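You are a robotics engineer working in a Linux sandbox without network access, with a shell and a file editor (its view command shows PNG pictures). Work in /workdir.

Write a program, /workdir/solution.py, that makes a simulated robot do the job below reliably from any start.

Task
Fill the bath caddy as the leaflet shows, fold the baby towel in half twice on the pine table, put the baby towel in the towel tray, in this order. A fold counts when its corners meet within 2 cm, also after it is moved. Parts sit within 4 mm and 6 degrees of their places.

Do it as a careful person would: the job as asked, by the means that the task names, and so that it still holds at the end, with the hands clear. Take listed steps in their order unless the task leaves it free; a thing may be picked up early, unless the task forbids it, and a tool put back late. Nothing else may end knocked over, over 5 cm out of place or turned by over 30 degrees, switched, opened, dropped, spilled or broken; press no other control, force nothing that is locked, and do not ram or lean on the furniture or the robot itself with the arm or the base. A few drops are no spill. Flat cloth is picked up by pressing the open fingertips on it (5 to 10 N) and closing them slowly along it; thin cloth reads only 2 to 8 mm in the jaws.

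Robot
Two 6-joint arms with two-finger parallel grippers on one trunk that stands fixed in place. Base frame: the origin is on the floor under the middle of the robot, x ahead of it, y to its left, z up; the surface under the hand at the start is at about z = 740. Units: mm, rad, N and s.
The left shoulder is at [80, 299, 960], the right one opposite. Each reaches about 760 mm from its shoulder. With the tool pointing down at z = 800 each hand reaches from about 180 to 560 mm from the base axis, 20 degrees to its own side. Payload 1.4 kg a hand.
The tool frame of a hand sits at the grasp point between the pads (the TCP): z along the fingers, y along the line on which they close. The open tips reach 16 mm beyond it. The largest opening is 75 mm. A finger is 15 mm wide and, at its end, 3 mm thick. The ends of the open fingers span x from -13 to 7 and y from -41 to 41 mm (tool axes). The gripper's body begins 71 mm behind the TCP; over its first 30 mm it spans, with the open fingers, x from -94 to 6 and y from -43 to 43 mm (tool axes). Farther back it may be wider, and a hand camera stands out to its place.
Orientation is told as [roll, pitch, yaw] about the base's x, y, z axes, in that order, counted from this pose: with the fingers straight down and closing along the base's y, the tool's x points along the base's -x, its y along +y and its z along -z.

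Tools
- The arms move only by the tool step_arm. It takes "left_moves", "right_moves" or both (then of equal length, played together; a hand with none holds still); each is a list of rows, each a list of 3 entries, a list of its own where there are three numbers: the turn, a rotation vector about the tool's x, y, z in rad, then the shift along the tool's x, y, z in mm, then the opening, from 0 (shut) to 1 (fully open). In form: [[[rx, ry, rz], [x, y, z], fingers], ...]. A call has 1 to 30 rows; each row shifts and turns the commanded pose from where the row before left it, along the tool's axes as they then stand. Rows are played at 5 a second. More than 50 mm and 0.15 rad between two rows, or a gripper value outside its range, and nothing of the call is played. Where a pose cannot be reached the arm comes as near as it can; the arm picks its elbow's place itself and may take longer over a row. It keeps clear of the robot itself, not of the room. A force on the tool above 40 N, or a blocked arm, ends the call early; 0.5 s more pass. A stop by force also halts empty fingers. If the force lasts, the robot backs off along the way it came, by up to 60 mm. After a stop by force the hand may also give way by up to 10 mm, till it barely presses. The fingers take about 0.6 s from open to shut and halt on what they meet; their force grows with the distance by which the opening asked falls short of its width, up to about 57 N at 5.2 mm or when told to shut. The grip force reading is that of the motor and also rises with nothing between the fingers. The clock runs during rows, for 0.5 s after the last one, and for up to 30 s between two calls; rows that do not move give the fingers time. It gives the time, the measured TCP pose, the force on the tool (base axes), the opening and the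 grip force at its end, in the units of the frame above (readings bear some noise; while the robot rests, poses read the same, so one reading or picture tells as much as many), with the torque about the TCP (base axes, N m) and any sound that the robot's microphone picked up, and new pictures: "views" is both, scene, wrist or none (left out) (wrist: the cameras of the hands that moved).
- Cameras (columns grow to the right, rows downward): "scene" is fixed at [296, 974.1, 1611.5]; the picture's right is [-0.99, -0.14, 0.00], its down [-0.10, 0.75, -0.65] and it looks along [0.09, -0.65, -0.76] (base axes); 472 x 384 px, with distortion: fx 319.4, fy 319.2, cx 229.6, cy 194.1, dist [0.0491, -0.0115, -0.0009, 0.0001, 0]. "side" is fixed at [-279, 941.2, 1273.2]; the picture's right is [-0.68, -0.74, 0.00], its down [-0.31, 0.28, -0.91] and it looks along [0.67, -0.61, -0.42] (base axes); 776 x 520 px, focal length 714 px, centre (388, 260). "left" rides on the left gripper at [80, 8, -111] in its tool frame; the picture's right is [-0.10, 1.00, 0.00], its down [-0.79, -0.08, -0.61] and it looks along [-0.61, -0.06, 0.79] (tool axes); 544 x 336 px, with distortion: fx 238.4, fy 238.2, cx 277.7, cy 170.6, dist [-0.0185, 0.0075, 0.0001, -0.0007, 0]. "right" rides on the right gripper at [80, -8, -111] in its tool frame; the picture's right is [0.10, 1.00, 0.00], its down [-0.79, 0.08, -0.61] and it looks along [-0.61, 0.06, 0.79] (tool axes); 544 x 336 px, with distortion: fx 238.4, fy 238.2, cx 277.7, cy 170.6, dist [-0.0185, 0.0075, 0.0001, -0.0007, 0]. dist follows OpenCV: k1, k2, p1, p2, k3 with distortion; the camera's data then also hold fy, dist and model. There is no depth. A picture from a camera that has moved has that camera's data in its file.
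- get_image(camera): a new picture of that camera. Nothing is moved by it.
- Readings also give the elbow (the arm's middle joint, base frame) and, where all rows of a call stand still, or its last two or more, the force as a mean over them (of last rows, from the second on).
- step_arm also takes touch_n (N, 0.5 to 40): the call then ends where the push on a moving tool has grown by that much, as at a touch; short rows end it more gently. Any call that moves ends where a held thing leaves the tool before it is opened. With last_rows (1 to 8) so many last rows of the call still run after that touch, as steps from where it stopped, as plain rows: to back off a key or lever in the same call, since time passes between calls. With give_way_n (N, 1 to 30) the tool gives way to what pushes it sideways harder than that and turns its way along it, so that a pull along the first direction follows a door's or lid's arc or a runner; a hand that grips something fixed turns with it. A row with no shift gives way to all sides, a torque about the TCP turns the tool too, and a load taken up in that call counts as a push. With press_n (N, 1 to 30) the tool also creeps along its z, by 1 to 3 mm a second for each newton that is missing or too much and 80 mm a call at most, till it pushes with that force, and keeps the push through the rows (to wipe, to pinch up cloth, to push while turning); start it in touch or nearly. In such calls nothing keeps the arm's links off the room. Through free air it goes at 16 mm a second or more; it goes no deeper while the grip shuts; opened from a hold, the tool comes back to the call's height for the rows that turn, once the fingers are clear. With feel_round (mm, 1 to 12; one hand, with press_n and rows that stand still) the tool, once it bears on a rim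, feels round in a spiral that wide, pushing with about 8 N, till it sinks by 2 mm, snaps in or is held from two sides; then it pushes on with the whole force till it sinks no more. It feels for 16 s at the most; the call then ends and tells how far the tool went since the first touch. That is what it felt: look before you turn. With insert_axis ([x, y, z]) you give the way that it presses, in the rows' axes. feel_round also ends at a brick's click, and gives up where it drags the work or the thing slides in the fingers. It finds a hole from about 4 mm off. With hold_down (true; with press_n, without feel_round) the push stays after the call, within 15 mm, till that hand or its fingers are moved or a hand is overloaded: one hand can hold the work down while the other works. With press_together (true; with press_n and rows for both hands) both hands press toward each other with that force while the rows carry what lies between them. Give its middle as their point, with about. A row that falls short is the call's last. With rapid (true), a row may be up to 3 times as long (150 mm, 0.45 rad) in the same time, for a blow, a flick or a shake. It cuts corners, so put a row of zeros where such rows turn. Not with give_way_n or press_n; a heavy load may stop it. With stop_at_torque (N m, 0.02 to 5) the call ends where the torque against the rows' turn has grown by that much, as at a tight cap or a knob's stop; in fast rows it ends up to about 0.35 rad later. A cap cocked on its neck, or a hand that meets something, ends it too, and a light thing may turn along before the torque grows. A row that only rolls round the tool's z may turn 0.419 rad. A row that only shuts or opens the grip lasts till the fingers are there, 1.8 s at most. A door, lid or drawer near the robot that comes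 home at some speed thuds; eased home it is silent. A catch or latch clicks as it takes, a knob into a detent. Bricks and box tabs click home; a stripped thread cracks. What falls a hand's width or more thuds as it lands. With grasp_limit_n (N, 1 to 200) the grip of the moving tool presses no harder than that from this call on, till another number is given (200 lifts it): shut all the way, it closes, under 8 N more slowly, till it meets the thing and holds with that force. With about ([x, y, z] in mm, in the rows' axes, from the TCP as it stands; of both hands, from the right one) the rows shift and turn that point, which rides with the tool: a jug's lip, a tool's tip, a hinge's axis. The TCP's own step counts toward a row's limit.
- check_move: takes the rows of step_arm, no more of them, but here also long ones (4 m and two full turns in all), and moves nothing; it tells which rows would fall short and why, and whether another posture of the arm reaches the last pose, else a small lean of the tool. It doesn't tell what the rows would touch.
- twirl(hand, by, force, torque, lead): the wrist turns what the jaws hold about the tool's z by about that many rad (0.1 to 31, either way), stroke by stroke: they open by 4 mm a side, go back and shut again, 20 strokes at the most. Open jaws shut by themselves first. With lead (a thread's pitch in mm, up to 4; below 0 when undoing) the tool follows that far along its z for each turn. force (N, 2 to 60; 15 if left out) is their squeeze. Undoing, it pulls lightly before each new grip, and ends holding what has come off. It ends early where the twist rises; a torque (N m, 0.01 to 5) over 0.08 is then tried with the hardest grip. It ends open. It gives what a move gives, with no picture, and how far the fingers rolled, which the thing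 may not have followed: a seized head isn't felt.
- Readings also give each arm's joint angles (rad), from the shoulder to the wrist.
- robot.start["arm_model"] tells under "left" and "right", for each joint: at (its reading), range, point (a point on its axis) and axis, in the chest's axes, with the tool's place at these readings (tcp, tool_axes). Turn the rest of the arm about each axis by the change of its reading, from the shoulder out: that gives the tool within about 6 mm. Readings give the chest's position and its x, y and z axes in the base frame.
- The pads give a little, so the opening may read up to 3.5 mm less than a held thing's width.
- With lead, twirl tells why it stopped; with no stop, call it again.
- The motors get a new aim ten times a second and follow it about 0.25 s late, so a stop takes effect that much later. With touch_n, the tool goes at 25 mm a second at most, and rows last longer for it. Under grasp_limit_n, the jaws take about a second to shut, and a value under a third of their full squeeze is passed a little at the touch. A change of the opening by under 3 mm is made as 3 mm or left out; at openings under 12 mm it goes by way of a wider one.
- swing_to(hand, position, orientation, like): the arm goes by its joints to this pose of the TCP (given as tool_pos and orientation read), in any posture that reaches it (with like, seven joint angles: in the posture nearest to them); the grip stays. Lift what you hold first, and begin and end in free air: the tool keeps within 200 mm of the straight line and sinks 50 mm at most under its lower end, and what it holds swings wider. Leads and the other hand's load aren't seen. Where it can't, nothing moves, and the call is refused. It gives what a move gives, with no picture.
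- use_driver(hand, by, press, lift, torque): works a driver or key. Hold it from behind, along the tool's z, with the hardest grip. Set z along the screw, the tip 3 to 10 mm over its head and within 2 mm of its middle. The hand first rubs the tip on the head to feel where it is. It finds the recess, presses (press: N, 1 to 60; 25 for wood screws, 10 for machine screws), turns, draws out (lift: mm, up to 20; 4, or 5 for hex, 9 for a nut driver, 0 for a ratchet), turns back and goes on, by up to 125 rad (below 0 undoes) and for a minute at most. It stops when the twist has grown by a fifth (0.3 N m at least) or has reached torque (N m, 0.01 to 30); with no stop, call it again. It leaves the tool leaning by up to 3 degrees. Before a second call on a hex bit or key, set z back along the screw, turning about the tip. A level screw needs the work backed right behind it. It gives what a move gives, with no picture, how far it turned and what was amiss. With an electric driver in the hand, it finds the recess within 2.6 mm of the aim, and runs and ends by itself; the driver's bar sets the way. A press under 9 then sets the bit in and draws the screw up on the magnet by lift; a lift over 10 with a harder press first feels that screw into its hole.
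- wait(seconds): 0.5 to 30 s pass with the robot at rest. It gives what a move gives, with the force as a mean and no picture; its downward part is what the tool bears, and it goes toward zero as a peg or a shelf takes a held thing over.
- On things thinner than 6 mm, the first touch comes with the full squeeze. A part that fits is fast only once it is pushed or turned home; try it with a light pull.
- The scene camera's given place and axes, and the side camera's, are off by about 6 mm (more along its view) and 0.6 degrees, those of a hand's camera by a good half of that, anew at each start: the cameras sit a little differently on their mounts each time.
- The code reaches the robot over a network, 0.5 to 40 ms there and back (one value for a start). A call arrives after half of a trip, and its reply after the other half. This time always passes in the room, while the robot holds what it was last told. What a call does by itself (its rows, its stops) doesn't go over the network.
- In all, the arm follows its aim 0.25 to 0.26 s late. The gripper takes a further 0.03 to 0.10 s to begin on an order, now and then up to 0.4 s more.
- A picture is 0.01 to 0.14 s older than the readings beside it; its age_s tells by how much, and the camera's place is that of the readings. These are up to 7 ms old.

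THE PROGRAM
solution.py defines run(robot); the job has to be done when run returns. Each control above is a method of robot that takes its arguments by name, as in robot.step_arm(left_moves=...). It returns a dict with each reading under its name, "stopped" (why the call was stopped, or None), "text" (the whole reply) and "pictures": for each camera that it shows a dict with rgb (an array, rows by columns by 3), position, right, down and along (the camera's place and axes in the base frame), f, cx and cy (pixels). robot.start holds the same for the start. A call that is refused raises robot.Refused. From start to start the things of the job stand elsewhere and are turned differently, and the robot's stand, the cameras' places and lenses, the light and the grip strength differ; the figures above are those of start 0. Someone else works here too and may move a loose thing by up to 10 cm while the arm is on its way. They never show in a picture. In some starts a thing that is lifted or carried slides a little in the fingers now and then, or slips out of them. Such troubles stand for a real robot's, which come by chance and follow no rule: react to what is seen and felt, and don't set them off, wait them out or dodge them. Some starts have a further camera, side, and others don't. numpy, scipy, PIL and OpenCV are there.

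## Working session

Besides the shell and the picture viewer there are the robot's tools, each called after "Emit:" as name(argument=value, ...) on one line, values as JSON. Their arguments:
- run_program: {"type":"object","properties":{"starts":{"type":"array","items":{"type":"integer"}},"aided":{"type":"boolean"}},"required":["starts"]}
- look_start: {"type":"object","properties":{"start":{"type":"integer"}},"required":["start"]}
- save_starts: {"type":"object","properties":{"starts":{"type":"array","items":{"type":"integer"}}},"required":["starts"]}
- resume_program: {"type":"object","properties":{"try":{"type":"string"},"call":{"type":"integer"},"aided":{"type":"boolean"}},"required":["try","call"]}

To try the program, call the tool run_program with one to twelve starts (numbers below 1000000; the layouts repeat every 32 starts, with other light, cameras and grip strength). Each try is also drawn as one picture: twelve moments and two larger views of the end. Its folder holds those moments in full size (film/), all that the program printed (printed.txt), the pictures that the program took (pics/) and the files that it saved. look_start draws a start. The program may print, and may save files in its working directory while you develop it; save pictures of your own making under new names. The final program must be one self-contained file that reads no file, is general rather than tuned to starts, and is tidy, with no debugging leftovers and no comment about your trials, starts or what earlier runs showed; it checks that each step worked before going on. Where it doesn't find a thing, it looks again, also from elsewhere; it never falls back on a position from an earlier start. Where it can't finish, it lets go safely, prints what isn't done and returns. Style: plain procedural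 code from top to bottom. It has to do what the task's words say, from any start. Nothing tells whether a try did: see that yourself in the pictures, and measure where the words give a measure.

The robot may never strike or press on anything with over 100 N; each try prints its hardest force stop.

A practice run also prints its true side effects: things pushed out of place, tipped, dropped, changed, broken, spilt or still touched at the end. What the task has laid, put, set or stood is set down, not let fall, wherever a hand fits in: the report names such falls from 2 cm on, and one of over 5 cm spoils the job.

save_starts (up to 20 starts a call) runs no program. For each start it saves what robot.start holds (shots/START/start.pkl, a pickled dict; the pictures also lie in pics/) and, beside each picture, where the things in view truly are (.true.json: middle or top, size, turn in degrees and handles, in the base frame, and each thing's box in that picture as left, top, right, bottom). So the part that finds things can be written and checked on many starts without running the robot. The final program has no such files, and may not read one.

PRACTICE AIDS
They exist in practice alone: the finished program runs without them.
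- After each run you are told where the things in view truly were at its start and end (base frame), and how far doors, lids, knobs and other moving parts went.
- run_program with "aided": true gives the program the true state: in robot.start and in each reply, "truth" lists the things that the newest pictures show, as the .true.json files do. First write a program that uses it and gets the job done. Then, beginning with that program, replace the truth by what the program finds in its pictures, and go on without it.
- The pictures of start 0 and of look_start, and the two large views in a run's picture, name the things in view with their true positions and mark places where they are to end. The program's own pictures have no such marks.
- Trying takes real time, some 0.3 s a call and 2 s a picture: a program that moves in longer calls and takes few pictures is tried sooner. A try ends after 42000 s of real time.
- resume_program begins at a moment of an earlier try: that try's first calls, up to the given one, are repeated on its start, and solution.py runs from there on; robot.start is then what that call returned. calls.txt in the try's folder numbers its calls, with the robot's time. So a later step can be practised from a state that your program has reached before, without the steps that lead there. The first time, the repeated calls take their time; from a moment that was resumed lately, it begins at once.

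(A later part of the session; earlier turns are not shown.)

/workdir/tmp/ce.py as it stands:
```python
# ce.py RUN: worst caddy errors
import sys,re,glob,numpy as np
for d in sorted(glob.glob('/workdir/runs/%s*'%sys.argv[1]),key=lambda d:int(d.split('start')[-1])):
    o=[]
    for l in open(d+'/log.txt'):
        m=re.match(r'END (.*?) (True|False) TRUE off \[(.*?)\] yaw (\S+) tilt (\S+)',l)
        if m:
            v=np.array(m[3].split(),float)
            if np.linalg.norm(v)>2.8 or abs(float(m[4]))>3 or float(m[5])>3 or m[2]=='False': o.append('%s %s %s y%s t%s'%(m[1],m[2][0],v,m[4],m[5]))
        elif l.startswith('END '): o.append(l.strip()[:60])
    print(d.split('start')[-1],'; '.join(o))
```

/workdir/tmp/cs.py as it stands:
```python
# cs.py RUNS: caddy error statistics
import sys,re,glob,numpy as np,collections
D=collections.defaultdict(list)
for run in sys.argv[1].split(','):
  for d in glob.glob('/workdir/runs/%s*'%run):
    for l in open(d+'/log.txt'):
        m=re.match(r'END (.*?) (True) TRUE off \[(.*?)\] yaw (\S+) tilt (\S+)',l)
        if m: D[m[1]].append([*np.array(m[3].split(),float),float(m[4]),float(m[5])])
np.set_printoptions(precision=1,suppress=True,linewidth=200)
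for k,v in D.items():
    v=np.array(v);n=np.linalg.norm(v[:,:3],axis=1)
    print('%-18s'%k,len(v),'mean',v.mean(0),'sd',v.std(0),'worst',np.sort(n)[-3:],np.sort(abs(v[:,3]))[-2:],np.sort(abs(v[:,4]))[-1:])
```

```bash
cd /workdir; cat src/p6_caddy.py
```

```text
# --------------------------------------------------------- filling the caddy

OVER_ALL = TABLE + 145
SURVEY = [((260, 330, 990), 0, -0.1), ((270, 620, 990), 0.5, 0.1), ((430, 600, 1000), 0.4, 0.4), ((430, 330, 1000), 0, 0.15)]
FURTHER = [((400, 120, 990), -0.2, 0.2), ((230, 170, 1000), -0.3, -0.05), ((330, 480, 990), 1.3, 0.1), ((370, 740, 990), 0.9, 0.65),
           ((540, 450, 990), 0.2, 0.45), ((450, 380, 960), -1.0, 0.1)]


def carried_spheres(arm, thing=None, held=None):
    spheres = hand_spheres(max(arm.grip * 75, arm.width))
    if thing:
        points = placed(thing.points[::len(thing.points) // 70 + 1], held)
        spheres = np.vstack([spheres, np.c_[points, np.ones(len(points))]])
    return spheres


def travel(arm, world, pose, thing=None, held=None):
    """Go over to above a tool pose. Gives the postures that lead down to it."""
    goal = motors_for(arm, *pose)
    if slack(goal) < 0:
        raise Trouble("a pose is out of reach")
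    up, over, down = route(arm, obstacles(world, [thing]), carried_spheres(arm, thing, held), goal, TABLE + 60 if thing else OVER_ALL)
    follow((arm, up + over), rest=2, learn=0.15)
    return down


def levelled(pose):
    return pose[0], rot_z(yaw_of(pose[1]))


def note_pose(world, thing, pose):
    thing.pose = pose
    world.stood.append(pose[0])
    if thing.stand and is_upright(pose) and not in_caddy(world, pose[0]):
        world.stands[thing.name] = (levelled(pose), [thing.stand])


def refit(views, world, thing):
    """Fit a resting thing anew: as it was, where its colours are, and turned. Gives the share of its
    outline that the pictures bear out; inf if too little of it is in sight."""
    p, R = thing.pose
    if is_upright(thing.pose):
        p, R = levelled((np.r_[p[:2], TABLE + (FLOOR if in_caddy(world, p) else thing.foot)], R))
    screens = obstacles(world, [thing])
    fit = fit_resting(views, thing, (p, R), 10, screens, 2)
    spots = np.r_[fit.pose[0][:2], p[2]] + grid(np.zeros(3), 27, 27, 3) @ rot_z(yaw_of(fit.pose[1])).T
    scores, guesses = probe_scores(views, colour_probes(thing), spots, fit.pose[1]), []
    if scores.max() > scores[len(scores) // 2] + 0.04:
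        guesses.append((spots[scores.argmax()], R))
    if thing.alike < YAWS and not thing.socket and fit.share < 0.8 and fit.count >= 25:
        guesses += [(spots[scores.argmax()], rot_z(k * np.pi / 4) @ R) for k in range(1, 8 // thing.alike)]
    if thing.alike == 1 and thing.socket and is_upright(fit.pose):
        guesses.append(turned_round(thing, fit.pose))
    other = max((fit_resting(views, thing, guess, 10, screens, 2) for guess in guesses), key=lambda other: other.support, default=fit)
    fit = other if other.share > fit.share + 0.05 and other.support > fit.support + 3 * (other.share < fit.share + 0.12) else fit
    if fit.count >= 25 and fit.share > 0.45 and np.linalg.norm(fit.pose[0] - p) < 42:
        note_pose(world, thing, fit.pose)
    return fit.share if fit.count >= 45 or fit.share > 0.45 else np.inf


def see_caddy(view, world, caddy, spread, screens):
    """The caddy's pose as this picture shows it, from a guess; the world's caddy follows it."""
    for doubt in (spread, 8):
        fit, share, count, _ = fit_caddy(view, caddy, [doubt, doubt, doubt / 2 + 1, 8, 8, 4 * doubt], (2 * doubt + 3, 6, 4, 2, 2), screens)
        if share > 0.55 and count > 30 or share > 0.8 and count > 13:
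            move_caddy(world, fit)
            return fit
    if share < 0.35 and in_sight(view, project(view, placed(CADDY_EDGES[0], caddy))).sum() > 170:
        raise Trouble("the caddy is not where it was")
    return caddy


def move_caddy(world, pose):
    level = np.r_[pose[0][:2], TABLE], rot_z(yaw_of(pose[1]))
    for thing in world.things:
        if is_near_place(world, thing):
            thing.pose = compose(level, compose(invert(world.caddy), thing.pose))
    world.caddy = level


def contents(world, held=(), moved=(np.zeros(3), np.eye(3))):
    """The solids of the things, with those in the caddy moved by a pose."""
    found = [*held] + [(compose(moved, thing.pose) if thing.placed else thing.pose, thing.solids) for thing in world.things if thing.pose is not None]
    return gather(found) if found else None


def locate_caddy(views, world):
    """Find the caddy anew if it has been moved."""
    def best_fit(poses):
        screens = [contents(world, [], compose(pose, invert(world.caddy))) for pose in poses]
        return max((fit_caddy(view, pose, [8, 8, 4, 8, 8, 50], (16, 10, 6, 4, 2, 2), screen) for view in views for pose, screen in zip(poses, screens)),
                   key=lambda fit: fit[1] * fit[2])

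    fit = best_fit([world.caddy])
    if fit[1] < 0.55 or fit[2] < 70:
        top = [[x, y, 40] for x in range(-128, 129, 16) for y in (13, 67)] + [[x, y, 40] for x in (103, 129) for y in range(-66, 10, 12)]
        wood = [[x, y, 0] for x in range(-128, 129, 16) for y in (-85, 85)] + [[x, y, 0] for x in (-147, 147) for y in range(-64, 65, 16)]
        probes, spots = [(np.array(top, float), "white"), (np.array(wood, float), "pine")], grid(world.caddy[0], 132, 132, 6)
        scores = [(probe_scores(views, probes, spots, turn), turn) for turn in (world.caddy[1] @ rot_z(yaw) for yaw in np.radians(np.arange(-45, 46, 3)))]
        fit = best_fit([(spots[score.argmax()], turn) for score, turn in sorted(scores, key=lambda item: -item[0].max())[:5]])
    if fit[1] > 0.55 and fit[2] > 70:
        move_caddy(world, fit[0])


def locate(views, world, tipped):
    """Find in the pictures whichever things are not where they were known to be."""
    locate_caddy(views, world)
    for thing in world.things:
        if thing.pose is not None and not thing.placed and refit(views, world, thing) < 0.3:
            thing.pose = None
    for thing in sorted((thing for thing in world.things if thing.pose is None), key=lambda thing: (thing.foot, -thing.solids[0][6])):
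        mates = [world.stands[other.name][0][0] for other in world.things if other.name in world.stands and other.mate == thing.mate and other is not thing]
        hints = [(p - R @ thing.mate, R) for p in mates for R in map(rot_z, np.arange(YAWS) * 2 * np.pi / YAWS)]
        fits = [search_thing(views, thing, np.eye(3), bodies(world), hints)]
        fits += [search_thing(views, thing, tip, bodies(world), []) for tip in thing.fallen if tipped or thing.spurned]
        if any(fits):
            note_pose(world, thing, max(filter(None, fits), key=lambda fit: fit.support).pose)


def survey(arm, world):
    """Look over the table, and from further places while a thing is missing."""
    views, world.doubted = [], False
    for places in (SURVEY, FURTHER):
        for point, yaw, lean in places:
            follow((arm, travel(arm, world, lifted(arm, (point, tool_axes(yaw, lean)), 0))), rest=2, learn=0.15)
            views.append(look(arm))
        if world.leaflet is None:
            world.leaflet = find_leaflet(views)[0]
        locate(views, world, places is FURTHER)
        if all(thing.pose is not None for thing in world.things):
            return


def as_planned(arm, world, thing, planned):
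    """Look, and tell whether the thing and its neighbours are where the plan took them to be.
    What is in the caddy is half hidden, and goes by where the caddy is seen."""
    view = look(arm)
    if is_near_place(world, thing):
        see_caddy(view, world, world.caddy, 4, contents(world))
    for other in [other for other in world.things if other.pose is not None and not is_near_place(world, other)]:
        near = other.alarms < 2 and np.linalg.norm(other.pose[0] - planned[0]) < 220
        if (near or other is thing) and refit([view], world, other) < (0.25 if other is thing else 0.1):
            other.pose, other.alarms, world.doubted = None, other.alarms + 1, True
            return False
    return np.linalg.norm(thing.pose[0] - planned[0]) < 28 and np.linalg.norm(rot_vector(planned[1].T @ thing.pose[1])) < 0.7


def back_out(arm, distance=APPROACH):
    p, R = tool_pose(arm)
    follow((arm, line(arm, (p, R), (p - distance * R[:, 2], R), 18)), learn=0.15)


def holds(arm):
    return arm.grip == 0 and arm.width > 0.4


def pick_up(arm, world, thing, grasp):
    """Grip a thing. Gives its pose in the tool's frame, or None if things were not as planned."""
    planned, opening = thing.pose, min(grasp.width + 2 * grip_gap(world, thing), 75)
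    arm.grip = opening / 75
    p, R = compose(planned, grasp.tool)
    down = travel(arm, world, (p - APPROACH * R[:, 2], R))
    if len(down) > 1 and not as_planned(arm, world, thing, planned):
        return None
    follow((arm, down), rest=2)
    for back in (30, 0):
        if not as_planned(arm, world, thing, planned):
            back_out(arm, APPROACH - 30 if back == 0 else 1)
            return None
        p, R = compose(thing.pose, grasp.tool)
        move(arm, p - back * R[:, 2], R, -14 * R[:, 2], within=3.0 if back else 1.8, step=15)
    set_fingers(arm, 0, grasp_limit_n=thing.squeeze)
    if not holds(arm) or not -7 < arm.width - grasp.width < 5:
        set_fingers(arm, max(opening, min(arm.width + 6, 75)))
        back_out(arm)
        thing.pose = None
        thing.spurned.append(grasp.key)
        return None
    return see_gripped(look(arm), world, thing, grasp)


def jaws_frame(view, grasp):
    """The point between the jaws at which a thing is held, with y along the closing line and z upward."""
    return placed(placed(grasp.point, invert(grasp.tool)), view.tool), axes_about(view.tool[1][:, 1], UP)


def hand_freedom(view, pose, grasp, shifts, turns):
    """How a held thing's pose may be wrong: across the jaws, between them and away from the camera,
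    and turned about the gripped point sideways, about the closing line and about the upright."""
    point, axes = jaws_frame(view, grasp)
    return np.hstack([freedom(pose, shifts, [], (point, axes_about(axes[:, 1], pose[0] - view.p))), freedom(pose, [], turns, (point, axes))])


def see_gripped(view, world, thing, grasp):
    """The pose in the tool's frame of a thing that the jaws have just shut on."""
    closing = view.tool[1][:, 1]
    pose = thing.pose[0] - closing * ((placed(grasp.point, thing.pose) - view.tool[0]) @ closing), thing.pose[1]
    ways = hand_freedom(view, pose, grasp, [1.5, 0.8, 0.5], thing.sway)
    fit, share, _ = fit_outline([view], thing.parts, pose, ways, obstacles(world, [thing]), (8, 5, 3, 2, 2), sheen=0.5)
    return compose(invert(view.tool), fit if share > 0.4 else pose)


def axes_about(y, z):
    """Axes with this y, and their z as near as can be to the given one."""
    x = unit(np.cross(y, z))
    return np.column_stack([x, y, np.cross(x, y)])


def see_in_hand(view, world, thing, grasp, gripped):
    """The held thing's pose in the tool's frame, from a picture, and whether it has slid since it was gripped.
    Its distance from the camera shows least well, and is changed only by a slide."""
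    (p, R), screens, slides = compose(view.tool, gripped), obstacles(world, [thing]), []
    ways = hand_freedom(view, (p, R), grasp, [1.0, 0.8, 1.0], np.multiply(thing.sway, (1, 1.5, 0.4)))
    firm, share, _ = fit_outline([view], thing.parts, (p, R), ways, screens, (5, 3, 2, 2), sheen=0.5)
    for drop in range(-10, 31 if share < 0.78 else -10, 10):
        ways = freedom((p - drop * UP, R), [1.0, 0.8, 6], np.maximum(thing.sway, (0, 70, 0)), jaws_frame(view, grasp))
        fit = fit_outline([view], thing.parts, (p - drop * UP, R), ways, screens, (12, 8, 5, 3, 2, 2), sheen=0.5)
        slides.append((fit[1] * min(fit[2] / 30, 1) - 0.002 * abs(drop), fit[0]))
    worth, slid = max(slides, key=lambda slide: slide[0], default=(0, None))
    if worth > max(share + 0.11, 0.45):
        return compose(invert(view.tool), slid), True
    return compose(invert(view.tool), firm) if share > 0.35 else gripped, False


def likeliest_error(ray, misses, rim):
    """The error of a held thing's measured foot that is most worth allowing for, when the foot met the rim
    at these measured offsets from its place. It is largest along the camera's ray."""
    draws = np.random.default_rng(0).standard_t(4, (1200, 4))
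    errors = 0.8 * draws[:, :3] + 2.5 * draws[:, 3:] * ray
    weights = np.ones(len(errors))
    for offset in misses:
        weights *= 1 - 0.85 * ramp(-np.linalg.norm((offset + errors)[:, :2], axis=1), -1.6, 1.8)
    if misses:
        weights *= 0.02 + np.exp(-((np.clip(np.median(misses, 0)[2] - rim + 0.7, -6, 6) + errors[:, 2]) / 3) ** 2)
    near = np.exp(-((errors[:, None, :2] - errors[:, :2]) ** 2).sum(2) / 3) * weights
    best = near.sum(1).argmax()
    return np.r_[errors[best, :2], np.average(errors[:, 2], weights=near[best])] if misses else np.zeros(3)


def let_go(arm, world, thing, grasp):
    """Open as far as the neighbours allow, and back out."""
    solids = obstacles(world, [thing])
    gap = next((gap for gap in (8, 6, 4, 3) if clearance(arm_spheres(arm, arm.q, hand_spheres(grasp.width + 2 * gap)), solids) > 2), RELEASE_GAP)
    set_fingers(arm, min(grasp.width + 2 * gap, 75), rows=2)
    back_out(arm)


def put_down(arm, world, thing, plan, hold):
    """Carry the held thing to the plan's goal and set it down there. Where it meets a rim it is lifted,
    and tried where the touches so far leave the most hope. What has no hole to guide it is measured before it is let go."""
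    inside, caddy, error, misses = compose(invert(world.caddy), plan.goal), world.caddy, np.zeros(3), []
    tight = thing.socket and (plan.final or thing.stand is not None and is_upright(plan.goal))
    rim = thing.rim if plan.final else thing.stand[6] if tight else 0
    hover = max(rim, 34) + 5 if tight else 50 + FLOOR - placed(thing.points, inside)[:, 2].min() if plan.final else 10

    def tool_at(height):
        p, R = compose(caddy, inside) if plan.final else plan.goal
        return compose((p + height * UP - error, R), invert(hold.seen))

    def measure(spread):
        nonlocal caddy
        view = look(arm)
        if not holds(arm):
            raise Trouble("it slipped out of the fingers")
        hold.seen, slid = see_in_hand(view, world, thing, plan.grasp, hold.gripped)
        if slid:
            hold.gripped = hold.seen
            misses.clear()
        if plan.final:
            caddy = see_caddy(view, world, caddy, spread, contents(world, [(compose(view.tool, hold.seen), thing.solids)]))
        return unit(compose(view.tool, hold.seen)[0] - view.p)

    measure(3)
    down = travel(arm, world, tool_at(56), thing, hold.seen)
    if len(down) > 1:
        measure(5)
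    follow((arm, down), rest=2)
    ray = measure(4)
    for attempt in range(14 if tight else 6):
        error = likeliest_error(ray, misses, rim)
        for again in range(3):
            move(arm, *tool_at(hover), 12 * UP, within=1.0 if tight else 1.6, step=15, about=hold.seen[0])
            if tight and attempt == again == 0:
                measure(2)
            if np.linalg.norm(miss(arm, *tool_at(hover), hold.seen[0])[:2]) < (1.1 if tight else 2):
                break
        offset = hover * UP + sink(arm, *tool_at(hover), hold.seen[0], hover + (1 if thing.socket else 3))
        if tight and 8 <= offset[2] < rim - 5:
            offset += sink(arm, *tool_pose(arm), hold.seen[0], offset[2] - 2)
        landed = there = offset[2] < 8 or tight and sum(way[2] < rim - 9 for way in [offset, *misses]) > 1 and offset[2] < rim - 9
        if landed and plan.final and not tight:
            error, misses[:] = np.zeros(3), []
            measure(2)
            there = np.linalg.norm(miss(arm, *tool_at(0), hold.seen[0])[:2]) < 2.2 + 0.25 * attempt
        if there:
            thing.pose = compose(tool_pose(arm), hold.seen)
            return let_go(arm, world, thing, plan.grasp)
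        follow((arm, line(arm, tool_pose(arm), tool_at(hover + 6), 9, hold.seen[0])), learn=0)
        if not landed:
            misses.append(offset - error)
            ray = measure(2)
    raise Trouble("it did not go into its place")


def look_at_caddy(arm, world, postures):
    """Pictures from some postures (None: from here), with their poses set right by what they show of the caddy."""
    views, fits = [], []
    for q in postures:
        if q is not None:
            follow((arm, travel(arm, world, forward(arm, q + arm.offsets))), rest=2)
        views.append(look(arm))
        fits.append(see_caddy(views[-1], world, world.caddy, 4, contents(world)))
    for view, fit in zip(views, fits):
        view.p, view.R = compose(compose(world.caddy, invert(fit)), (view.p, view.R))
    return views


def sits_right(views, world, thing, leeway):
    """Measure a thing at its place in the caddy, and tell whether it sits within a share of what is allowed;
    None if too little of it is in sight."""
    place = place_of(world.caddy, thing)
    start = place[0], rot_z(yaw_of(thing.pose[1]))
    middle = (thing.points.max(0) + thing.points.min(0)) / 2 * UP
    tilt = 80 if thing.socket and len(views) > 1 else 25
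    ways = freedom(start, [3, 3, 1.2] if thing.socket else [5, 5, 1.2], [tilt, tilt, 100], (place[0] + 20 * UP, np.eye(3)))
    pose, share, count = fit_outline(views, thing.parts, start, ways, obstacles(world, [thing]))
    if count < 25:
        return None
    thing.pose = pose if share > 0.33 else None
    off = 0 if thing.socket else np.linalg.norm((placed(middle, pose) - place[0])[:2])
    lean = 1.15 * np.linalg.norm(pose[1][:2, 2]) if thing.name == "thermometer" and len(views) > 1 else 0
    return share > 0.33 and max(off / 4, np.degrees(max(abs(turn_off(thing, pose, place)), lean)) / 6) < leeway


def overlooks(arm, world, thing):
    """Postures, one from each side, in which the hand's camera has the steepest and freest view of a thing's place."""
    place, solids, best = place_of(world.caddy, thing), obstacles(world, [thing]), {}
    points = placed(thing.points[::len(thing.points) // 40 + 1], place)
    for yaw, lean, aside in product(np.arange(-1.8, 1.9, 0.4), np.arange(0, 1, 0.1), (-0.6, -0.3, 0, 0.3, 0.6)):
        R = rot_z(heading(arm, place[0])) @ rot_y(-lean) @ tool_axes(yaw)
        ray = R @ unit(np.array([-0.25, aside, 0.95]))
        eye = points.mean(0) - 290 * ray
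        p = eye - R @ arm.mount[0]
        q = motors_for(arm, p, R)
        if slack(q) > 0.05 and elbow_bend(arm, q) > 0.8 and p[2] > OVER_ALL + 20:
            best[yaw > 0] = min(best.get(yaw > 0, (9, q)), (ray[2] + screened(eye, points, solids).mean(), q), key=lambda item: item[0])
    return [q for _, q in best.values()]


def is_in_place(arm, world, thing, leeway):
    """Check a thing that has just been put in; one that no hole guides, from above."""
    postures = [] if thing.socket else overlooks(arm, world, thing)
    return sits_right(look_at_caddy(arm, world, postures or [None]), world, thing, leeway) in (True, None)


def lift(arm, height):
    p, R = tool_pose(arm)
    follow((arm, line(arm, (p, R), (p + height * UP, R), 12)))


def set_right(arm, world, thing, plan, held):
    """Bring the held thing, a little lifted, to its place close by, or give it the plan's direction where it stands."""
    start, (p, R) = tool_pose(arm), compose(tool_pose(arm), held)
    if plan.final:
        place = place_of(world.caddy, thing)
        goal = np.r_[place[0][:2], p[2]], rot_z(yaw_of(R) - turn_off(thing, (p, R), place))
    else:
        goal = p, plan.goal[1]
    p, R = compose(goal, invert(held))
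    stops = [start, (start[0] + 8 * UP, start[1]), (p + 8 * UP, R)] + [(p, R)] * thing.socket
    follow((arm, [q for a, b in zip(stops, stops[1:]) for q in line(arm, a, b, 15, held[0])]), learn=0)
    aim = p + 7 * UP
    for attempt in range(0 if thing.socket else 3):
        move(arm, aim, R, 12 * UP, within=1.2, step=15, about=held[0])
        error = (aim + sink(arm, aim, R, held[0], 7) - p) * [1, 1, 0]
        if np.linalg.norm(error) < 1.3:
            break
        aim = aim - 0.7 * error
    thing.pose = compose(tool_pose(arm), held)
    let_go(arm, world, thing, plan.grasp)


def transfer(arm, world, thing, plan):
    """Carry out one plan; a thing that can't be set down there is put back. Tells whether it could be gripped."""
    near = np.linalg.norm((plan.goal[0] - thing.pose[0])[:2]) < (8 if thing.socket else 15) and is_upright(thing.pose)
    held = pick_up(arm, world, thing, plan.grasp)
    if held is None:
        return False
    if near:
        set_right(arm, world, thing, plan, held)
        return True
    hold, back = Record(gripped=held, seen=held), Record(grasp=plan.grasp, goal=levelled(compose(tool_pose(arm), held)), final=False)
    was_upright, thing.pose, thing.placed = is_upright(thing.pose), None, False
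    try:
        lift(arm, 45)
        put_down(arm, world, thing, plan, hold)
    except Trouble:
        if holds(arm) and was_upright:
            put_down(arm, world, thing, back, hold)
        raise
    return True


def recover(arm, world):
    """Lower whatever is still held till it rests, let go and get clear."""
    p, R = tool_pose(arm)
    try:
        if holds(arm):
            sink(arm, p, R, np.zeros(3), min(p[2] - TABLE - 15, 90))
    except Trouble as trouble:
        print("While letting go: %s" % trouble)
    try:
        set_fingers(arm, min(arm.width + 6, 75), rows=2)
        back_out(arm, 40)
    except Trouble as trouble:
        print("While getting clear: %s" % trouble)
    world.doubted = True


def fill_in(arm, world, thing):
    """Bring one thing to its place in the caddy. One that is nearly there and can't be set better is left as it lies."""
    for attempt in range(8):
        if thing.pose is None or world.doubted:
            survey(arm, world)
        if thing.pose is None:
            raise Trouble("the " + thing.name + " was not found")
        moved, plan = next_move(arm, world, thing)
        if np.isinf(plan.cost):
            break
        try:
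            if transfer(arm, world, moved, plan) and plan.final:
                thing.placed = is_in_place(arm, world, thing, min(0.68 + 0.04 * attempt, 0.85))
        except Trouble as trouble:
            print("While moving the %s: %s" % (moved.name, trouble))
            moved.spurned.append(plan.grasp.key)
            recover(arm, world)
        if thing.placed:
            return
    if not is_near_place(world, thing):
        raise Trouble("the " + thing.name + " could not be brought to its place")
    thing.placed = thing.askew = True


def fill_caddy(arm, world):
    """Put all things into the caddy, look it over, and set right what doesn't sit right."""
    for attempt in range(4):
        for thing in world.things:
            if not thing.placed:
                fill_in(arm, world, thing)
        views = look_at_caddy(arm, world, calibration_postures(arm, world.caddy, 4))
        for thing in world.things:
            right = sits_right(views, world, thing, 0.92) in (True, None)
            thing.askew = not right and is_near_place(world, thing) and (thing.askew or attempt == 3)
            thing.placed = right or thing.askew
        if all(thing.placed for thing in world.things):
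            return
    raise Trouble("not all things are in the caddy")
```

```bash
cd /workdir/tmp; python3 cs.py 119,130 | sed -n '3,5p;10,11p'; python3 ce.py 119; python3 ce.py 130; cat t3.py; cat st.py
```

```text
soap               22 mean [0.3 0.1 0.5 0.2 0. ] sd [1.2 1.3 0.  0.6 0. ] worst [2.9 3.  4.2] [1. 2.] [0.]
cream jar          22 mean [ 0.1  0.5 -0.5  0.   0. ] sd [1.  1.1 0.  0.  0. ] worst [2.3 2.5 2.7] [0. 0.] [0.]
duck               22 mean [ 1.   0.3 -0.8  4.8  4.4] sd [ 1.6  1.2  1.5 20.  20. ] worst [ 2.5  2.7 10.4] [ 4. 96.] [96.]
hairbrush          22 mean [ 0.   0.2  0.  -0.1  0.2] sd [0.8 0.9 0.  0.8 0.8] worst [1.8 1.8 2.8] [2. 2.] [4.]
thermometer        22 mean [0.4 0.2 0.  0.  1.1] sd [1.3 1.1 0.  0.  1.6] worst [2.3 2.7 3.3] [0. 0.] [5.]
29 
33 thermometer T [-1.6  1.6  0. ] y0 t4
36 thermometer T [ 0.5 -2.7  0. ] y0 t4
37 
51 soap T [ 3.  -0.   0.5] y1 t0
54 
71 soap T [2.  2.  0.5] y-1 t0; duck T [ 1.   1.  -0.5] y-4 t0; hairbrush T [ 2. -2. -0.] y-2 t4
72 
75 soap T [-1.  -4.   0.5] y0 t0; duck T [ 2.  -1.  -0.5] y4 t0
79 
84 
87 
97 
99 
100 
101 duck T [ 6.6  2.9 -7.5] y96 t96
103 
104 
114 
115 thermometer T [-2.6 -2.   0. ] y0 t5
116 
119 
129 
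133 
# t3.py RUNS: fold-2 covariates (compact)
import sys,re,glob,numpy as np
def f(v): return '('+' '.join('%d'%x for x in np.round(v))+')'
def nums(s): return np.array(re.findall(r'-?\d+\.?\d*',s),float)
for run in sys.argv[1:]:
  for d in sorted(glob.glob('/workdir/runs/%s*'%run),key=lambda d:int(d.split('start')[-1])):
    L=open(d+'/log.txt').read().split('\n')
    ks=[i for i,l in enumerate(L) if l.startswith('SNAP fold2')]
    if not ks: continue
    i=ks[-1];C=lambda l:nums(l[l.index('[')+1:l.index(']')]).reshape(4,3)
    c1=C([l for l in L[:i] if l.startswith('SNAP fold1')][-1]);e=c1[3]-c1[2];a=np.arctan2(e[1],e[0])-np.pi/2;R=np.array([[np.cos(a),-np.sin(a),0],[np.sin(a),np.cos(a),0],[0,0,1]])
    c=C(L[i]);back=L[:i][::-1];k=C(next(l for l in back if l.startswith('SNAP carry')));m=nums(next(l for l in back if l.startswith(' CARRY')))[1:]
    gr=C(next(l for l in back if l.startswith('SNAP grip')))
    g=next(l for l in back if l.startswith(' GRIP'))
    mx=max(np.linalg.norm((p-q)[:2]) for p in c for q in c)
    print(d.split('/')[-1].replace('_start',' '),g[g.index('] [')+3:g.index(' c')].replace(']','').replace('s0.40 ',''),'w%.1f'%m[0],'sc%d'%m[5],'R',f(((c1[1]-c1[2])@R)[:2]),'g',f(((gr[1]-gr[2])@R)[:2]),'k',f((k[1]-k[3])@R),f(((k[2]-k[3])@R)[:2]),'e',f(((c[1]-c[3])@R)[:2]),f(((c[2]-c[3])@R)[:2]),'%d'%mx+'*'*int(mx>19.5))
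import sys,re,subprocess,numpy as np,itertools
np.set_printoptions(precision=1,suppress=True,linewidth=200)
A=[];B=[];N=[]
for r in sys.argv[1:]:
    for l in subprocess.run(['python3','ts.py',r],capture_output=True,text=True).stdout.splitlines():
        parts=l.split('TROUBLE')[0].split('|')
        if len(parts)<4: continue
        g=lambda s:np.array([[0,0]]+[list(map(int,m.split())) for m in re.findall(r'\((-?\d+ -?\d+)\)',s)],float)
        A.append(g(parts[1]));B.append(g(parts[-1]));N.append(r+'_'+l.split()[0])
A=np.array(A);B=np.array(B);print(len(A))
for X in(A,B): print(X.mean(0)[1:].ravel(),X.std(0)[1:].ravel())
sp=lambda X:np.linalg.norm(X[:,:,None]-X[:,None],axis=3).max((1,2))
print([(n,round(a),round(b)) for n,a,b in zip(N,sp(A),sp(B)) if max(a,b)>19.5])
res=[]
for x1,d,x2,y2 in itertools.product(range(-4,5,2),range(-4,5,2),range(-6,7,2),range(-6,7,2)):
    D=np.array([[0,0],[x1-.6*d,d],[x2+(x1+.6*d)/2,y2-d/2],[x2-(x1+.6*d)/2,y2+d/2]]);E=D*[1,.5]
    m=np.maximum(sp(A+D),sp(B+E));res.append(((1/(1+np.exp(-(m-20)/1.5))).mean().round(3),x1,d,x2,y2))
print([tuple(map(float,r)) for r in sorted(res)[:6]],[r for r in res if r[1:]==(0,0,0,0)])
```

```bash
cd /workdir; cat dev/spyt.py; cat dev/common.py; cat dev/tail_t.py
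```

```text
# ---- dev logging for the towel
import functools,traceback
G.last=None;G.keep=True
def tw(T): return next((t for t in T if t['name']=='baby towel'),None)
def snap(tag,cam=None):
    T=G.robot.get_image(camera=cam or ('side' if 'side' in G.robot.start['pictures'] or G.side else 'scene'))['truth'];t=tw(T) or tw(G.robot.get_image(camera='scene')['truth'])
    G.T={x['name']:x for x in T}
    if t is None: P('SNAP',tag,'unseen');return
    c=np.array(t['own_corners'],float);G.c=c;G.t=t
    P('SNAP',tag,mark(G.robot),c.ravel().astype(int),t['top_z'],t.get('lies_open'));return c
G.side=False
def _edge(r,views,edge,half,*a):
    t=tw(G.truth)
    if r is None or t is None: P(' EDGE',G.robot.n,None if r is None else (r[0][0],r[1]));return
    (p,R),h=r;c=placed(np.array(t['own_corners'],float),invert((p,R)))
    P(' EDGE',G.robot.n,p[:2],'yaw %.1f half %.1f'%(np.degrees(wrap(yaw_of(R),np.pi/2)),h),'moved',placed(p,invert(edge))[:2],'true',[(k,int(round(x[0])),int(round(x[1]))) for k,x in enumerate(c) if abs(x[0])<50])
spy('see_edge',_edge)
spy('see_towel',lambda r,*a:P(' BOX',G.robot.n,r.frame[0][:2],'%.1f'%np.degrees(yaw_of(r.frame[1])),r.size,r.folds))
def _tray(r,*a):
    t=next((t for t in G.truth if t['name']=='towel tray'),None)
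    if t and 'top' not in t: P(t);t['top']=t['centre']
    if t and not hasattr(G,'tray0'): G.tray0=np.array(t['top'],float)
    P('TRAY',G.robot.n,r[0][:2],'yaw %.1f'%np.degrees(yaw_of(r[1])),t and (r[0][:2]-t['top'][:2],round(np.degrees(wrap(yaw_of(r[1])-np.radians(t['yaw']+90),np.pi)),1)))
spy('tray_in',lambda r,*a:_tray(r) if r else P('TRAY none',G.robot.n))
def _press(r,arms,poses,d): G.press=[(a.hand[0],-miss(a,*p,PINCH),p[1][:2,2]*100) for a,p in zip(arms,poses)]
spy('press_on',lambda r,arms,poses,d,inside=0:(_press(r,arms,poses,d),np.any(inside) and P('TUCK',np.linalg.norm(inside))))
def _take(r,world,hold,*a): P(' GRIP',G.robot.n,[a.width for a in hold.arms],np.round(hold.asides,2).tolist(),hold.arms[0].hand[0],'s%.2f'%hold.start[3],'d%s'%sys._getframe(2).f_locals.get('draw','') if len(hold.arms)==1 else '','c%.1f'%hold.cost,G.press);snap('grip')
spy('take_edge',_take)
spy('release',None,lambda arms,o:P(' pre',mark(G.robot)))
def _glide(r,arms,paths,**k): G.last=[(a.hand[0],a.width,-miss(a,*path[-1],PINCH),path[-1][1][:2,2]*100) for a,path in zip(arms,paths)]
spy('glide',_glide)
def _carry(r,*a,**k): P(' CARRY',G.robot.n,G.last);snap('carry')
G.quiet=False
spy('carry',lambda r,*a,**k:None if G.quiet else _carry(r))
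spy('free_place',lambda r,w,n:P(' lane',r[0][:2],placed(r[0],invert(n))[:2]))
def rel(tag):
    c=snap(tag);e=c[0]-c[3] if tag=='flat' else None
    P('REL',tag,((c[:3]-c[3])[:,:2]).ravel().astype(int) if tag!='fold1' else np.r_[(c[0]-c[3])[:2],(c[1]-c[2])[:2]].astype(int),'z',(c[:,2]-740).astype(int),'max %.0f'%(max(np.linalg.norm((a-b)[:2]) for a in c for b in c) if tag!='fold1' else max(np.linalg.norm((c[0]-c[3])[:2]),np.linalg.norm((c[1]-c[2])[:2]))))
def true_world(robot,cad):
    T=robot.get_image(camera='scene')['truth'];things=leaflet_parts();N={'soap':'baby soap','duck':'little duck','thermometer':'bath thermometer','hairbrush':'baby hairbrush'}
    divs=[t for t in T if t['name']=='caddy divider'];D={t['name']:t for t in T}
    for th in things:
        t=(divs.pop() if divs else None) if 'divider' in th.name else D.get(N.get(th.name,th.name))
        if t:
            R=rot_z(np.radians(t['yaw']));th.pose=(np.array([*t['centre'][:2],t['foot_top_z'][0]],float)-(R[:,0]*3 if 'brush' in th.name else 0),R)
    return Record(caddy=cad,things=things,leaflet=None,stands={t.name:(t.pose,[t.stand]) for t in things if t.stand and t.pose},doubted=False,tray=None,stood=[])
def auto(robot,table):
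    p=np.r_[robot.start['left_tool_pos'],robot.start['right_tool_pos']];best=None
    for run,n in table:
        r,L,Rt=resume(robot,run,n);d=np.linalg.norm(np.r_[forward(as_drawn(L),L.q)[0],forward(as_drawn(Rt),Rt.q)[0]]-p)
        if best is None or d<best[0]: best=(d,r,L,Rt,run,n)
    P('resumed',round(best[0],1),best[4:]);G.robot=best[1];G.side=True
    try: G.robot.get_image(camera='side')
    except Exception: G.side=False
    G.robot.extra.arms=list(best[2:4]);G.keep=True
    return best[1:4]
def in_tray(tag):
    T=G.robot.get_image(camera='scene')['truth'];trs=[x for x in T if x['name']=='towel tray'] or [G.T.get('towel tray')];tr=trs[0];t=G.t
    if tr is None: return P('notray')
    at=np.array(tr.get('top') or tr['centre'],float);yaw=tr['yaw']+90
    F=(at,rot_z(wrap(np.radians(yaw),np.pi)));b=placed(np.array(t['corners'],float),invert(F));c=placed(G.c,invert(F))
    P('TRAYFIT',tag,'box',b[:,:2].min(0).astype(int),b[:,:2].max(0).astype(int),'centre',placed(np.array(t['centre']),invert(F)).astype(int),'rel',(c[:3]-c[3])[:,:2].astype(int).ravel(),'tray moved',(at-G.tray0)[:2],'' if 'top' in tr else trs)
def _stage(k):
    def before(world,towel): P('STAGE',k,mark(G.robot));G.n0=G.robot.n
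    def after(r,world,towel):
        rel(['fold1','fold2','tray'][k])
        if k==2: in_tray('end');P('INTRAY',mark(G.robot))
    spy(['fold_away','fold_aside','put_in_tray'][k],after,before)
for k in range(3): _stage(k)
spy('see_in_tray',lambda r,*a:P('ENDS',G.robot.n,np.round([r or 0],1)))
spy('stroke_top',lambda r,*a:(P(' stroke',G.stroke),rel('jog'),in_tray('jog')))
spy('let_towel_go',lambda r,w:snap('after'),lambda w:(P('TROUBLE',G.robot.n,sys.exc_info()[1]),snap('trouble')))
spy('fold_and_put_away',None,lambda w:(setattr(G,'thing',None),snap('flat')))
spy('release',None,lambda *a:setattr(G,'stroke',G.last))
spy('corner_offset',lambda r,view,edge,side,s:tw(G.truth) and P(' CORNER',G.robot.n,r[:2],min((((np.array(c)-placed(np.array([0,side*130,0]),edge)-r)[:2]) for c in tw(G.truth)['own_corners']),key=np.linalg.norm)))
def variant(table):
    f='/workdir/tmp/variant.txt';k=int(open(f).read());open(f,'w').write(str(k+1));P('VARIANT',table[k%len(table)]);return table[k%len(table)]

def _bodies(tag):
    snap(tag);T={x['name']:x for x in G.robot.get_image(camera='scene')['truth']}
    P(' BODIES',[(k,np.round(v.get('centre') or v.get('top'),0)[:2].tolist(),v.get('yaw')) for k,v in T.items() if k=='bath caddy' or 'block' in k or 'brush' in k])
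spy('caught_at',lambda r,*a:P('CAUGHT',G.robot.n,r and r[0][:2]))
def _lev(r,arm,*a): _bodies('levered');P(' LEVER',G.lev)
spy('lever_out',_lev,lambda *a:(setattr(G,'lev',[]),P('LEVER',mark(G.robot))))
_f2=follow
def follow(*t,**k):
    r=_f2(*t,**k)
    if sys._getframe(1).f_code.co_name=='lever_out':
        l=sys._getframe(1).f_locals;G.lev.append((t[0][0].width,placed(PINCH,tool_pose(t[0][0]))-l['pinch'],r['left_force'][2],r['left_ft_torque'][0]))
    return r
spy('slide',lambda r,*a:_bodies('slid'))

import pickle,time,sys,json
sys.path.insert(0,'/workdir/tmp')
np.set_printoptions(precision=1,suppress=True,linewidth=220)
_f=open('log.txt','w')
def P(*a): print(*a,file=_f,flush=True)
def TR(robot,cam='scene'):
    r=robot.get_image(camera=cam);return {t['name']:t for t in r['truth']}
def save_state(robot,L,Rt,extra=None):
    pickle.dump(([{k:v for k,v in vars(a).items() if k not in('robot','both')} for a in(L,Rt)],extra),open('state.pkl','wb'))
def load_state(robot,path):
    d,extra=pickle.load(open(path,'rb'));[x.setdefault('tilt',np.eye(3)) for x in d];return Record(robot=robot,**d[0]),Record(robot=robot,**d[1]),extra
def setup(robot):
    L,Rt=new_arms(robot)
    swing(Rt,motors_for(Rt,[300,-330,1000],tool_axes(0,.1)))
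    cad=find_caddy(L);cad=calibrate(L,cad,[100,100,300],8)
    swing(L,motors_for(L,[200,600,1000],tool_axes(1.1,0)))
    c2=calibrate(Rt,cad,[.5,.5,2],7)
    swing(Rt,motors_for(Rt,[300,-330,1000],tool_axes(0,.1)))
    return L,Rt,cad
def corners(robot,cam='side'):
    t=TR(robot,cam)['baby towel'];return np.array(t['own_corners'],float)
def jac(arm):
    p,R,points,axes=chain(arm,arm.q);return np.vstack([np.cross(axes,p-points).T,axes.T])
class Cap(BaseException): pass
class Counted:
    cap=1e9
    def __init__(s,r,n=0): s.r=r;s.n=n;s.start=r.start;s.Refused=r.Refused;s.arms=None;s.extra=None
    def __getattr__(s,k):
        f=getattr(s.r,k)
        def g(**kw):
            if s.n>s.cap: raise Cap()
            s.n+=1;s.last=f(**kw);return s.last
        return g
def mark(robot):
    pickle.dump(([{k:v for k,v in vars(a).items() if k not in('robot','both')} for a in robot.arms],Record(**{k:v for k,v in vars(robot.extra).items() if k!='arms'})),open('state%d.pkl'%robot.n,'wb'));return robot.n
def resume(robot,run,n):
    import os
    robot=Counted(robot,n);f='/workdir/runs/%s/state%d.pkl'%(run,n)
    L,Rt,robot.extra=load_state(robot,f if os.path.exists(f) else '/workdir/runs/%s/state.pkl'%run);robot.arms=L.both=Rt.both=[L,Rt];return robot,L,Rt

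def run(robot):
    robot=Counted(robot);G.robot=robot;L,Rt,cad=setup(robot);robot.arms=[L,Rt];robot.cap=450
    world=robot.extra=true_world(robot,cad);world.arms=[L,Rt];world.folds=0;world.eased=False
    try: fold_and_put_away(world)
    except Exception: P(traceback.format_exc()[-400:])
    except Cap: P('Error: CAP')
```

```bash
cd /workdir/tmp; sed -i "s/    if not ks: continue/    if not ks or not any(l.startswith('SNAP fold1') for l in L[:ks[-1]]): continue/" t3.py; python3 t3.py 118 119 130 131
```

```text
118 32 -0.05 r d120 w3.6 sc0 R (9 16) g (13 17) k (-1 0 39) (-11 -9) e (-4 13) (-11 2) 13
118 39 -0.05 r d120 w5.2 sc14 R (4 14) g (9 16) k (0 -2 34) (-2 -11) e (1 5) (-1 -4) 14
118 41 0.0 r d120 w4.0 sc-5 R (1 18) g (5 18) k (-13 3 33) (-12 -14) e (-9 11) (-10 1) 14
118 42 -0.1 l d0 w5.0 sc-15 R (1 14) g (5 12) k (-9 1 25) (-9 -5) e (-6 4) (-5 -1) 12
118 45 -0.05 r d120 w4.8 sc0 R (8 13) g (11 13) k (3 2 26) (-3 -10) e (3 6) (-4 -7) 14
118 46 -0.05 r d120 w3.4 sc-5 R (6 22) g (14 21) k (-1 -6 33) (-12 -10) e (1 1) (-9 0) 11
118 48 -0.05 r d120 w3.4 sc-4 R (6 19) g (12 20) k (-10 4 28) (-13 -7) e (-7 8) (-12 0) 12
118 50 -0.05 l d0 w4.8 sc-15 R (5 20) g (10 16) k (-8 1 34) (-11 -6) e (-8 8) (-10 0) 13
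118 55 -0.05 r d120 w3.8 sc-9 R (4 10) g (8 9) k (-3 0 38) (-12 -12) e (-5 13) (-8 1) 14
118 57 -0.05 r d120 w3.7 sc-5 R (20 18) g (27 13) k (7 4 22) (-12 -22) e (12 5) (-8 -3) 21*
118 59 -0.05 r d120 w3.7 sc-5 R (1 14) g (7 14) k (-4 -1 29) (-7 -11) e (-2 3) (-6 -6) 12
118 63 -0.1 r d150 w4.8 sc15 R (6 14) g (12 14) k (6 4 25) (3 -8) e (10 5) (8 -1) 17
119 29 0.0 r d120 w3.6 sc-5 R (9 16) g (14 17) k (-5 -1 41) (-15 -12) e (-4 10) (-13 -2) 14
119 51 -0.05 r d120 w4.5 sc10 R (14 15) g (15 15) k (9 7 45) (-9 -5) e (7 23) (-8 18) 24*
119 54 -0.05 r d120 w5.3 sc10 R (3 8) g (7 8) k (1 7 38) (-6 -1) e (1 19) (-3 8) 19
119 71 -0.05 r d150 w5.0 sc4 R (19 17) g (26 11) k (-2 12 23) (-19 -9) e (0 14) (-19 8) 20*
119 72 -0.1 r d150 w4.6 sc15 R (10 22) g (14 20) k (-2 9 35) (-14 2) e (-2 18) (-12 16) 20*
119 75 -0.05 r d90 w3.5 sc-4 R (6 18) g (12 19) k (-4 2 31) (-11 -7) e (-5 9) (-10 1) 10
119 79 0.0 r d150 w3.2 sc0 R (6 19) g (12 21) k (0 -1 28) (-7 -6) e (1 4) (-5 0) 14
119 84 0.0 r d60 w5.3 sc-10 R (6 14) g (9 13) k (0 -4 40) (-4 -12) e (-1 7) (-1 -6) 13
119 87 -0.05 r d120 w4.8 sc-4 R (6 16) g (13 15) k (-8 7 26) (-12 -6) e (-8 10) (-11 0) 12
130 99 0.0 r d90 w5.3 sc-9 R (10 15) g (15 14) k (1 -3 41) (-9 -12) e (-1 10) (-9 -3) 15
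130 100 0.0 r d150 w3.8 sc-5 R (10 21) g (14 20) k (2 -2 36) (-7 -9) e (3 4) (-6 2) 11
130 101 0.0 r d150 w5.0 sc-4 R (2 11) g (6 12) k (2 -3 44) (-1 -11) e (2 11) (2 -2) 13
130 103 -0.05 r d150 w4.5 sc4 R (4 14) g (8 14) k (-3 2 32) (-3 -9) e (-3 8) (-3 -6) 15
130 104 -0.1 r d150 w3.4 sc10 R (8 15) g (13 14) k (4 7 33) (-6 -1) e (4 15) (-6 7) 15
130 115 -0.05 r d120 w4.7 sc5 R (19 32) g (22 30) k (4 -1 15) (-13 -1) e (5 0) (-10 5) 19
130 116 0.0 r d60 w5.1 sc-14 R (7 18) g (12 16) k (-1 -2 30) (-6 -11) e (-1 4) (-5 -6) 14
130 119 0.0 r d150 w3.6 sc-5 R (11 16) g (15 15) k (1 3 39) (-11 -7) e (2 12) (-9 1) 15
130 129 0.0 r d150 w3.9 sc-10 R (8 21) g (14 22) k (-4 -3 32) (-11 -8) e (-4 6) (-10 0) 12
130 133 0.0 r d150 w3.8 sc-4 R (9 20) g (13 19) k (-2 -4 34) (-6 -11) e (1 1) (-3 -6) 15
131 97 0.0 r d150 w3.9 sc-14 R (11 17) g (16 16) k (-7 9 37) (-16 -2) e (-8 19) (-17 9) 20*
131 161 0.0 r s0.24 d120 w5.4 sc-14 R (6 18) g (12 12) k (-21 -39 73) (-28 -51) e (-7 7) (-19 -12) 22*
131 165 -0.05 r d150 w4.1 sc-9 R (14 19) g (17 21) k (-10 9 12) (-17 3) e (-9 9) (-18 4) 18
131 193 -0.05 r d150 w3.4 sc-9 R (17 22) g (24 20) k (-1 -7 11) (-10 -15) e (0 -7) (-9 -15) 29*
131 225 0.0 r d150 w4.9 sc-10 R (9 19) g (13 18) k (-3 1 22) (-10 -6) e (0 4) (-7 0) 13
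```

```bash
cd /workdir/tmp; ls *.py | tr '\n' ' '; awk '/^STAGE 0/,/^REL fold1/' ../runs/119_start71/log.txt | cut -c1-260
```

```text
b1.py b2.py b3.py b4.py b5.py b6.py c1.py c2.py ce.py cf.py cm.py cp.py cs.py d1.py d2.py data.py dl.py e1.py e10.py e11.py e12.py e2.py e3.py e4.py e5.py e6.py e7.py e8.py e9.py ed.py edit1.py edit2.py ev.py f1.py f2.py f3.py f4.py f5.py f6.py g1.py g2.py g3.py gp.py gv.py h1.py h2.py hg.py hl.py k0.py k1.py k2.py k3.py l1.py mont.py ov.py ov2.py ov3.py r1.py r2.py sh1.py sh2.py shapefit.py sl.py sl2.py sl3.py sn.py st.py sv.py sw.py t1.py t2.py t3.py t4.py t5.py t6.py t7.py t8.py t9.py tc.py tl.py truth.py ts.py tv.py vv.py vw.py w1.py w2.py w3.py x_diag.py x_fold1.py x_fold2.py x_nearfar.py y1.py y2.py z1.py z10.py z11.py z12.py z2.py z3.py z4.py z5.py z6.py z7.py z7b.py z7c.py z7s.py z8.py z9.py zs.py zv.py STAGE 0 739
 EDGE 739 [282.5 100.7] yaw -2.1 half 124.8 moved [ 4.5 -0.3] true [(0, 5, 134), (1, 3, -126)]
 lane [274.4 101. ] [0. 0.]
 EDGE 749 [285.9 103.7] yaw -2.3 half 127.2 moved [3.3 3.2] true [(0, 1, 130), (1, 0, -129)]
 CORNER 749 [ 0.9 -2. ] [0.1 2.4]
 CORNER 749 [-0.4  2.5] [ 0.6 -1.3]
TROUBLE 752 the towel's edge was not caught
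SNAP trouble 753 [303 225 745 283 -16 754 597 -45 743 615 214 743] 756.0 0.96
 pre 754
SNAP after 758 [287 230 749 266 -16 748 597 -45 743 615 214 743] 752.0 1.0
 BOX 774 [438.1  92.6] -3.7 [335.4 261.7] 0
STAGE 0 774
 EDGE 774 [274.5 103.8] yaw -4.2 half 127.3 moved [ 2.7 -0.8] true [(0, 3, 127), (1, 0, -120)]
 lane [278.6 103.5] [0. 0.]
 EDGE 784 [277.9 106.1] yaw -3.9 half 126.4 moved [3.2 2.6] true [(0, 1, 124), (1, -4, -123)]
 CORNER 784 [ 0.2 -5. ] [ 0.1 -0.8]
 CORNER 784 [-0.9  5.1] [-2.1  2.5]
 GRIP 787 [2.5, 2.2] [-0.15, 0.15] l s0.10  c0.0 [('l', array([-3.5,  2. , -1.6]), array([  8.8, -15.6])), ('r', array([-6.8,  1.7, -1.2]), array([10.9, 14.2]))]
SNAP grip 788 [293 234 758 273  -9 754 587 -47 743 610 212 743] 758.0 0.97
 CARRY 789 [('l', 2.5, array([ 5.4, -3.9,  0.4]), array([  3.9, -15.2])), ('r', 2.2, array([ 2. ,  8.9, -0.2]), array([ 5.9, 14.6]))]
SNAP carry 790 [298 237 773 275 -13 767 587 -47 743 610 212 743] 774.0 0.96
 CARRY 791 [('l', 2.5, array([ 6.8, -0.6,  1.9]), array([ -1.1, -14.9])), ('r', 2.2, array([0.9, 9.8, 3.8]), array([ 1.1, 14.9]))]
SNAP carry 792 [233 241 919 206 -10 916 437 -41 743 464 216 743] 920.0 0.72
 EDGE 796 [451.7  87.5] yaw -5.6 half 125.7 moved [-4.8  3.3] true [(2, 2, 129), (3, 0, -129)]
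 CARRY 797 [('l', 2.5, array([ 4.3, -1.1,  1.5]), array([ -1.5, -14.9])), ('r', 2.2, array([2.6, 9.2, 2.5]), array([ 1.5, 14.9]))]
SNAP carry 798 [397 240 840 367 -10 837 436 -41 743 465 216 743] 841.0 0.52
 CORNER 800 [ 3.5 -0.3] [-2.9 -0.6]
 CORNER 802 [0.3 0.5] [-3.3  0.4]
 CARRY 803 [('l', 2.5, array([ 5.8, -6.6,  1.6]), array([ -1.5, -14.9])), ('r', 2.2, array([ 4.5, 11.8,  2.8]), array([ 1.5, 14.9]))]
SNAP carry 804 [442 232 795 411 -19 793 436 -41 743 465 216 743] 796.0 0.51
 pre 804
SNAP fold1 808 [466 228 751 457 -26 746 436 -41 743 465 216 743] 760.0 0.52
REL fold1 [ 1 12 21 15] z [11  6  3  3] max 26
```

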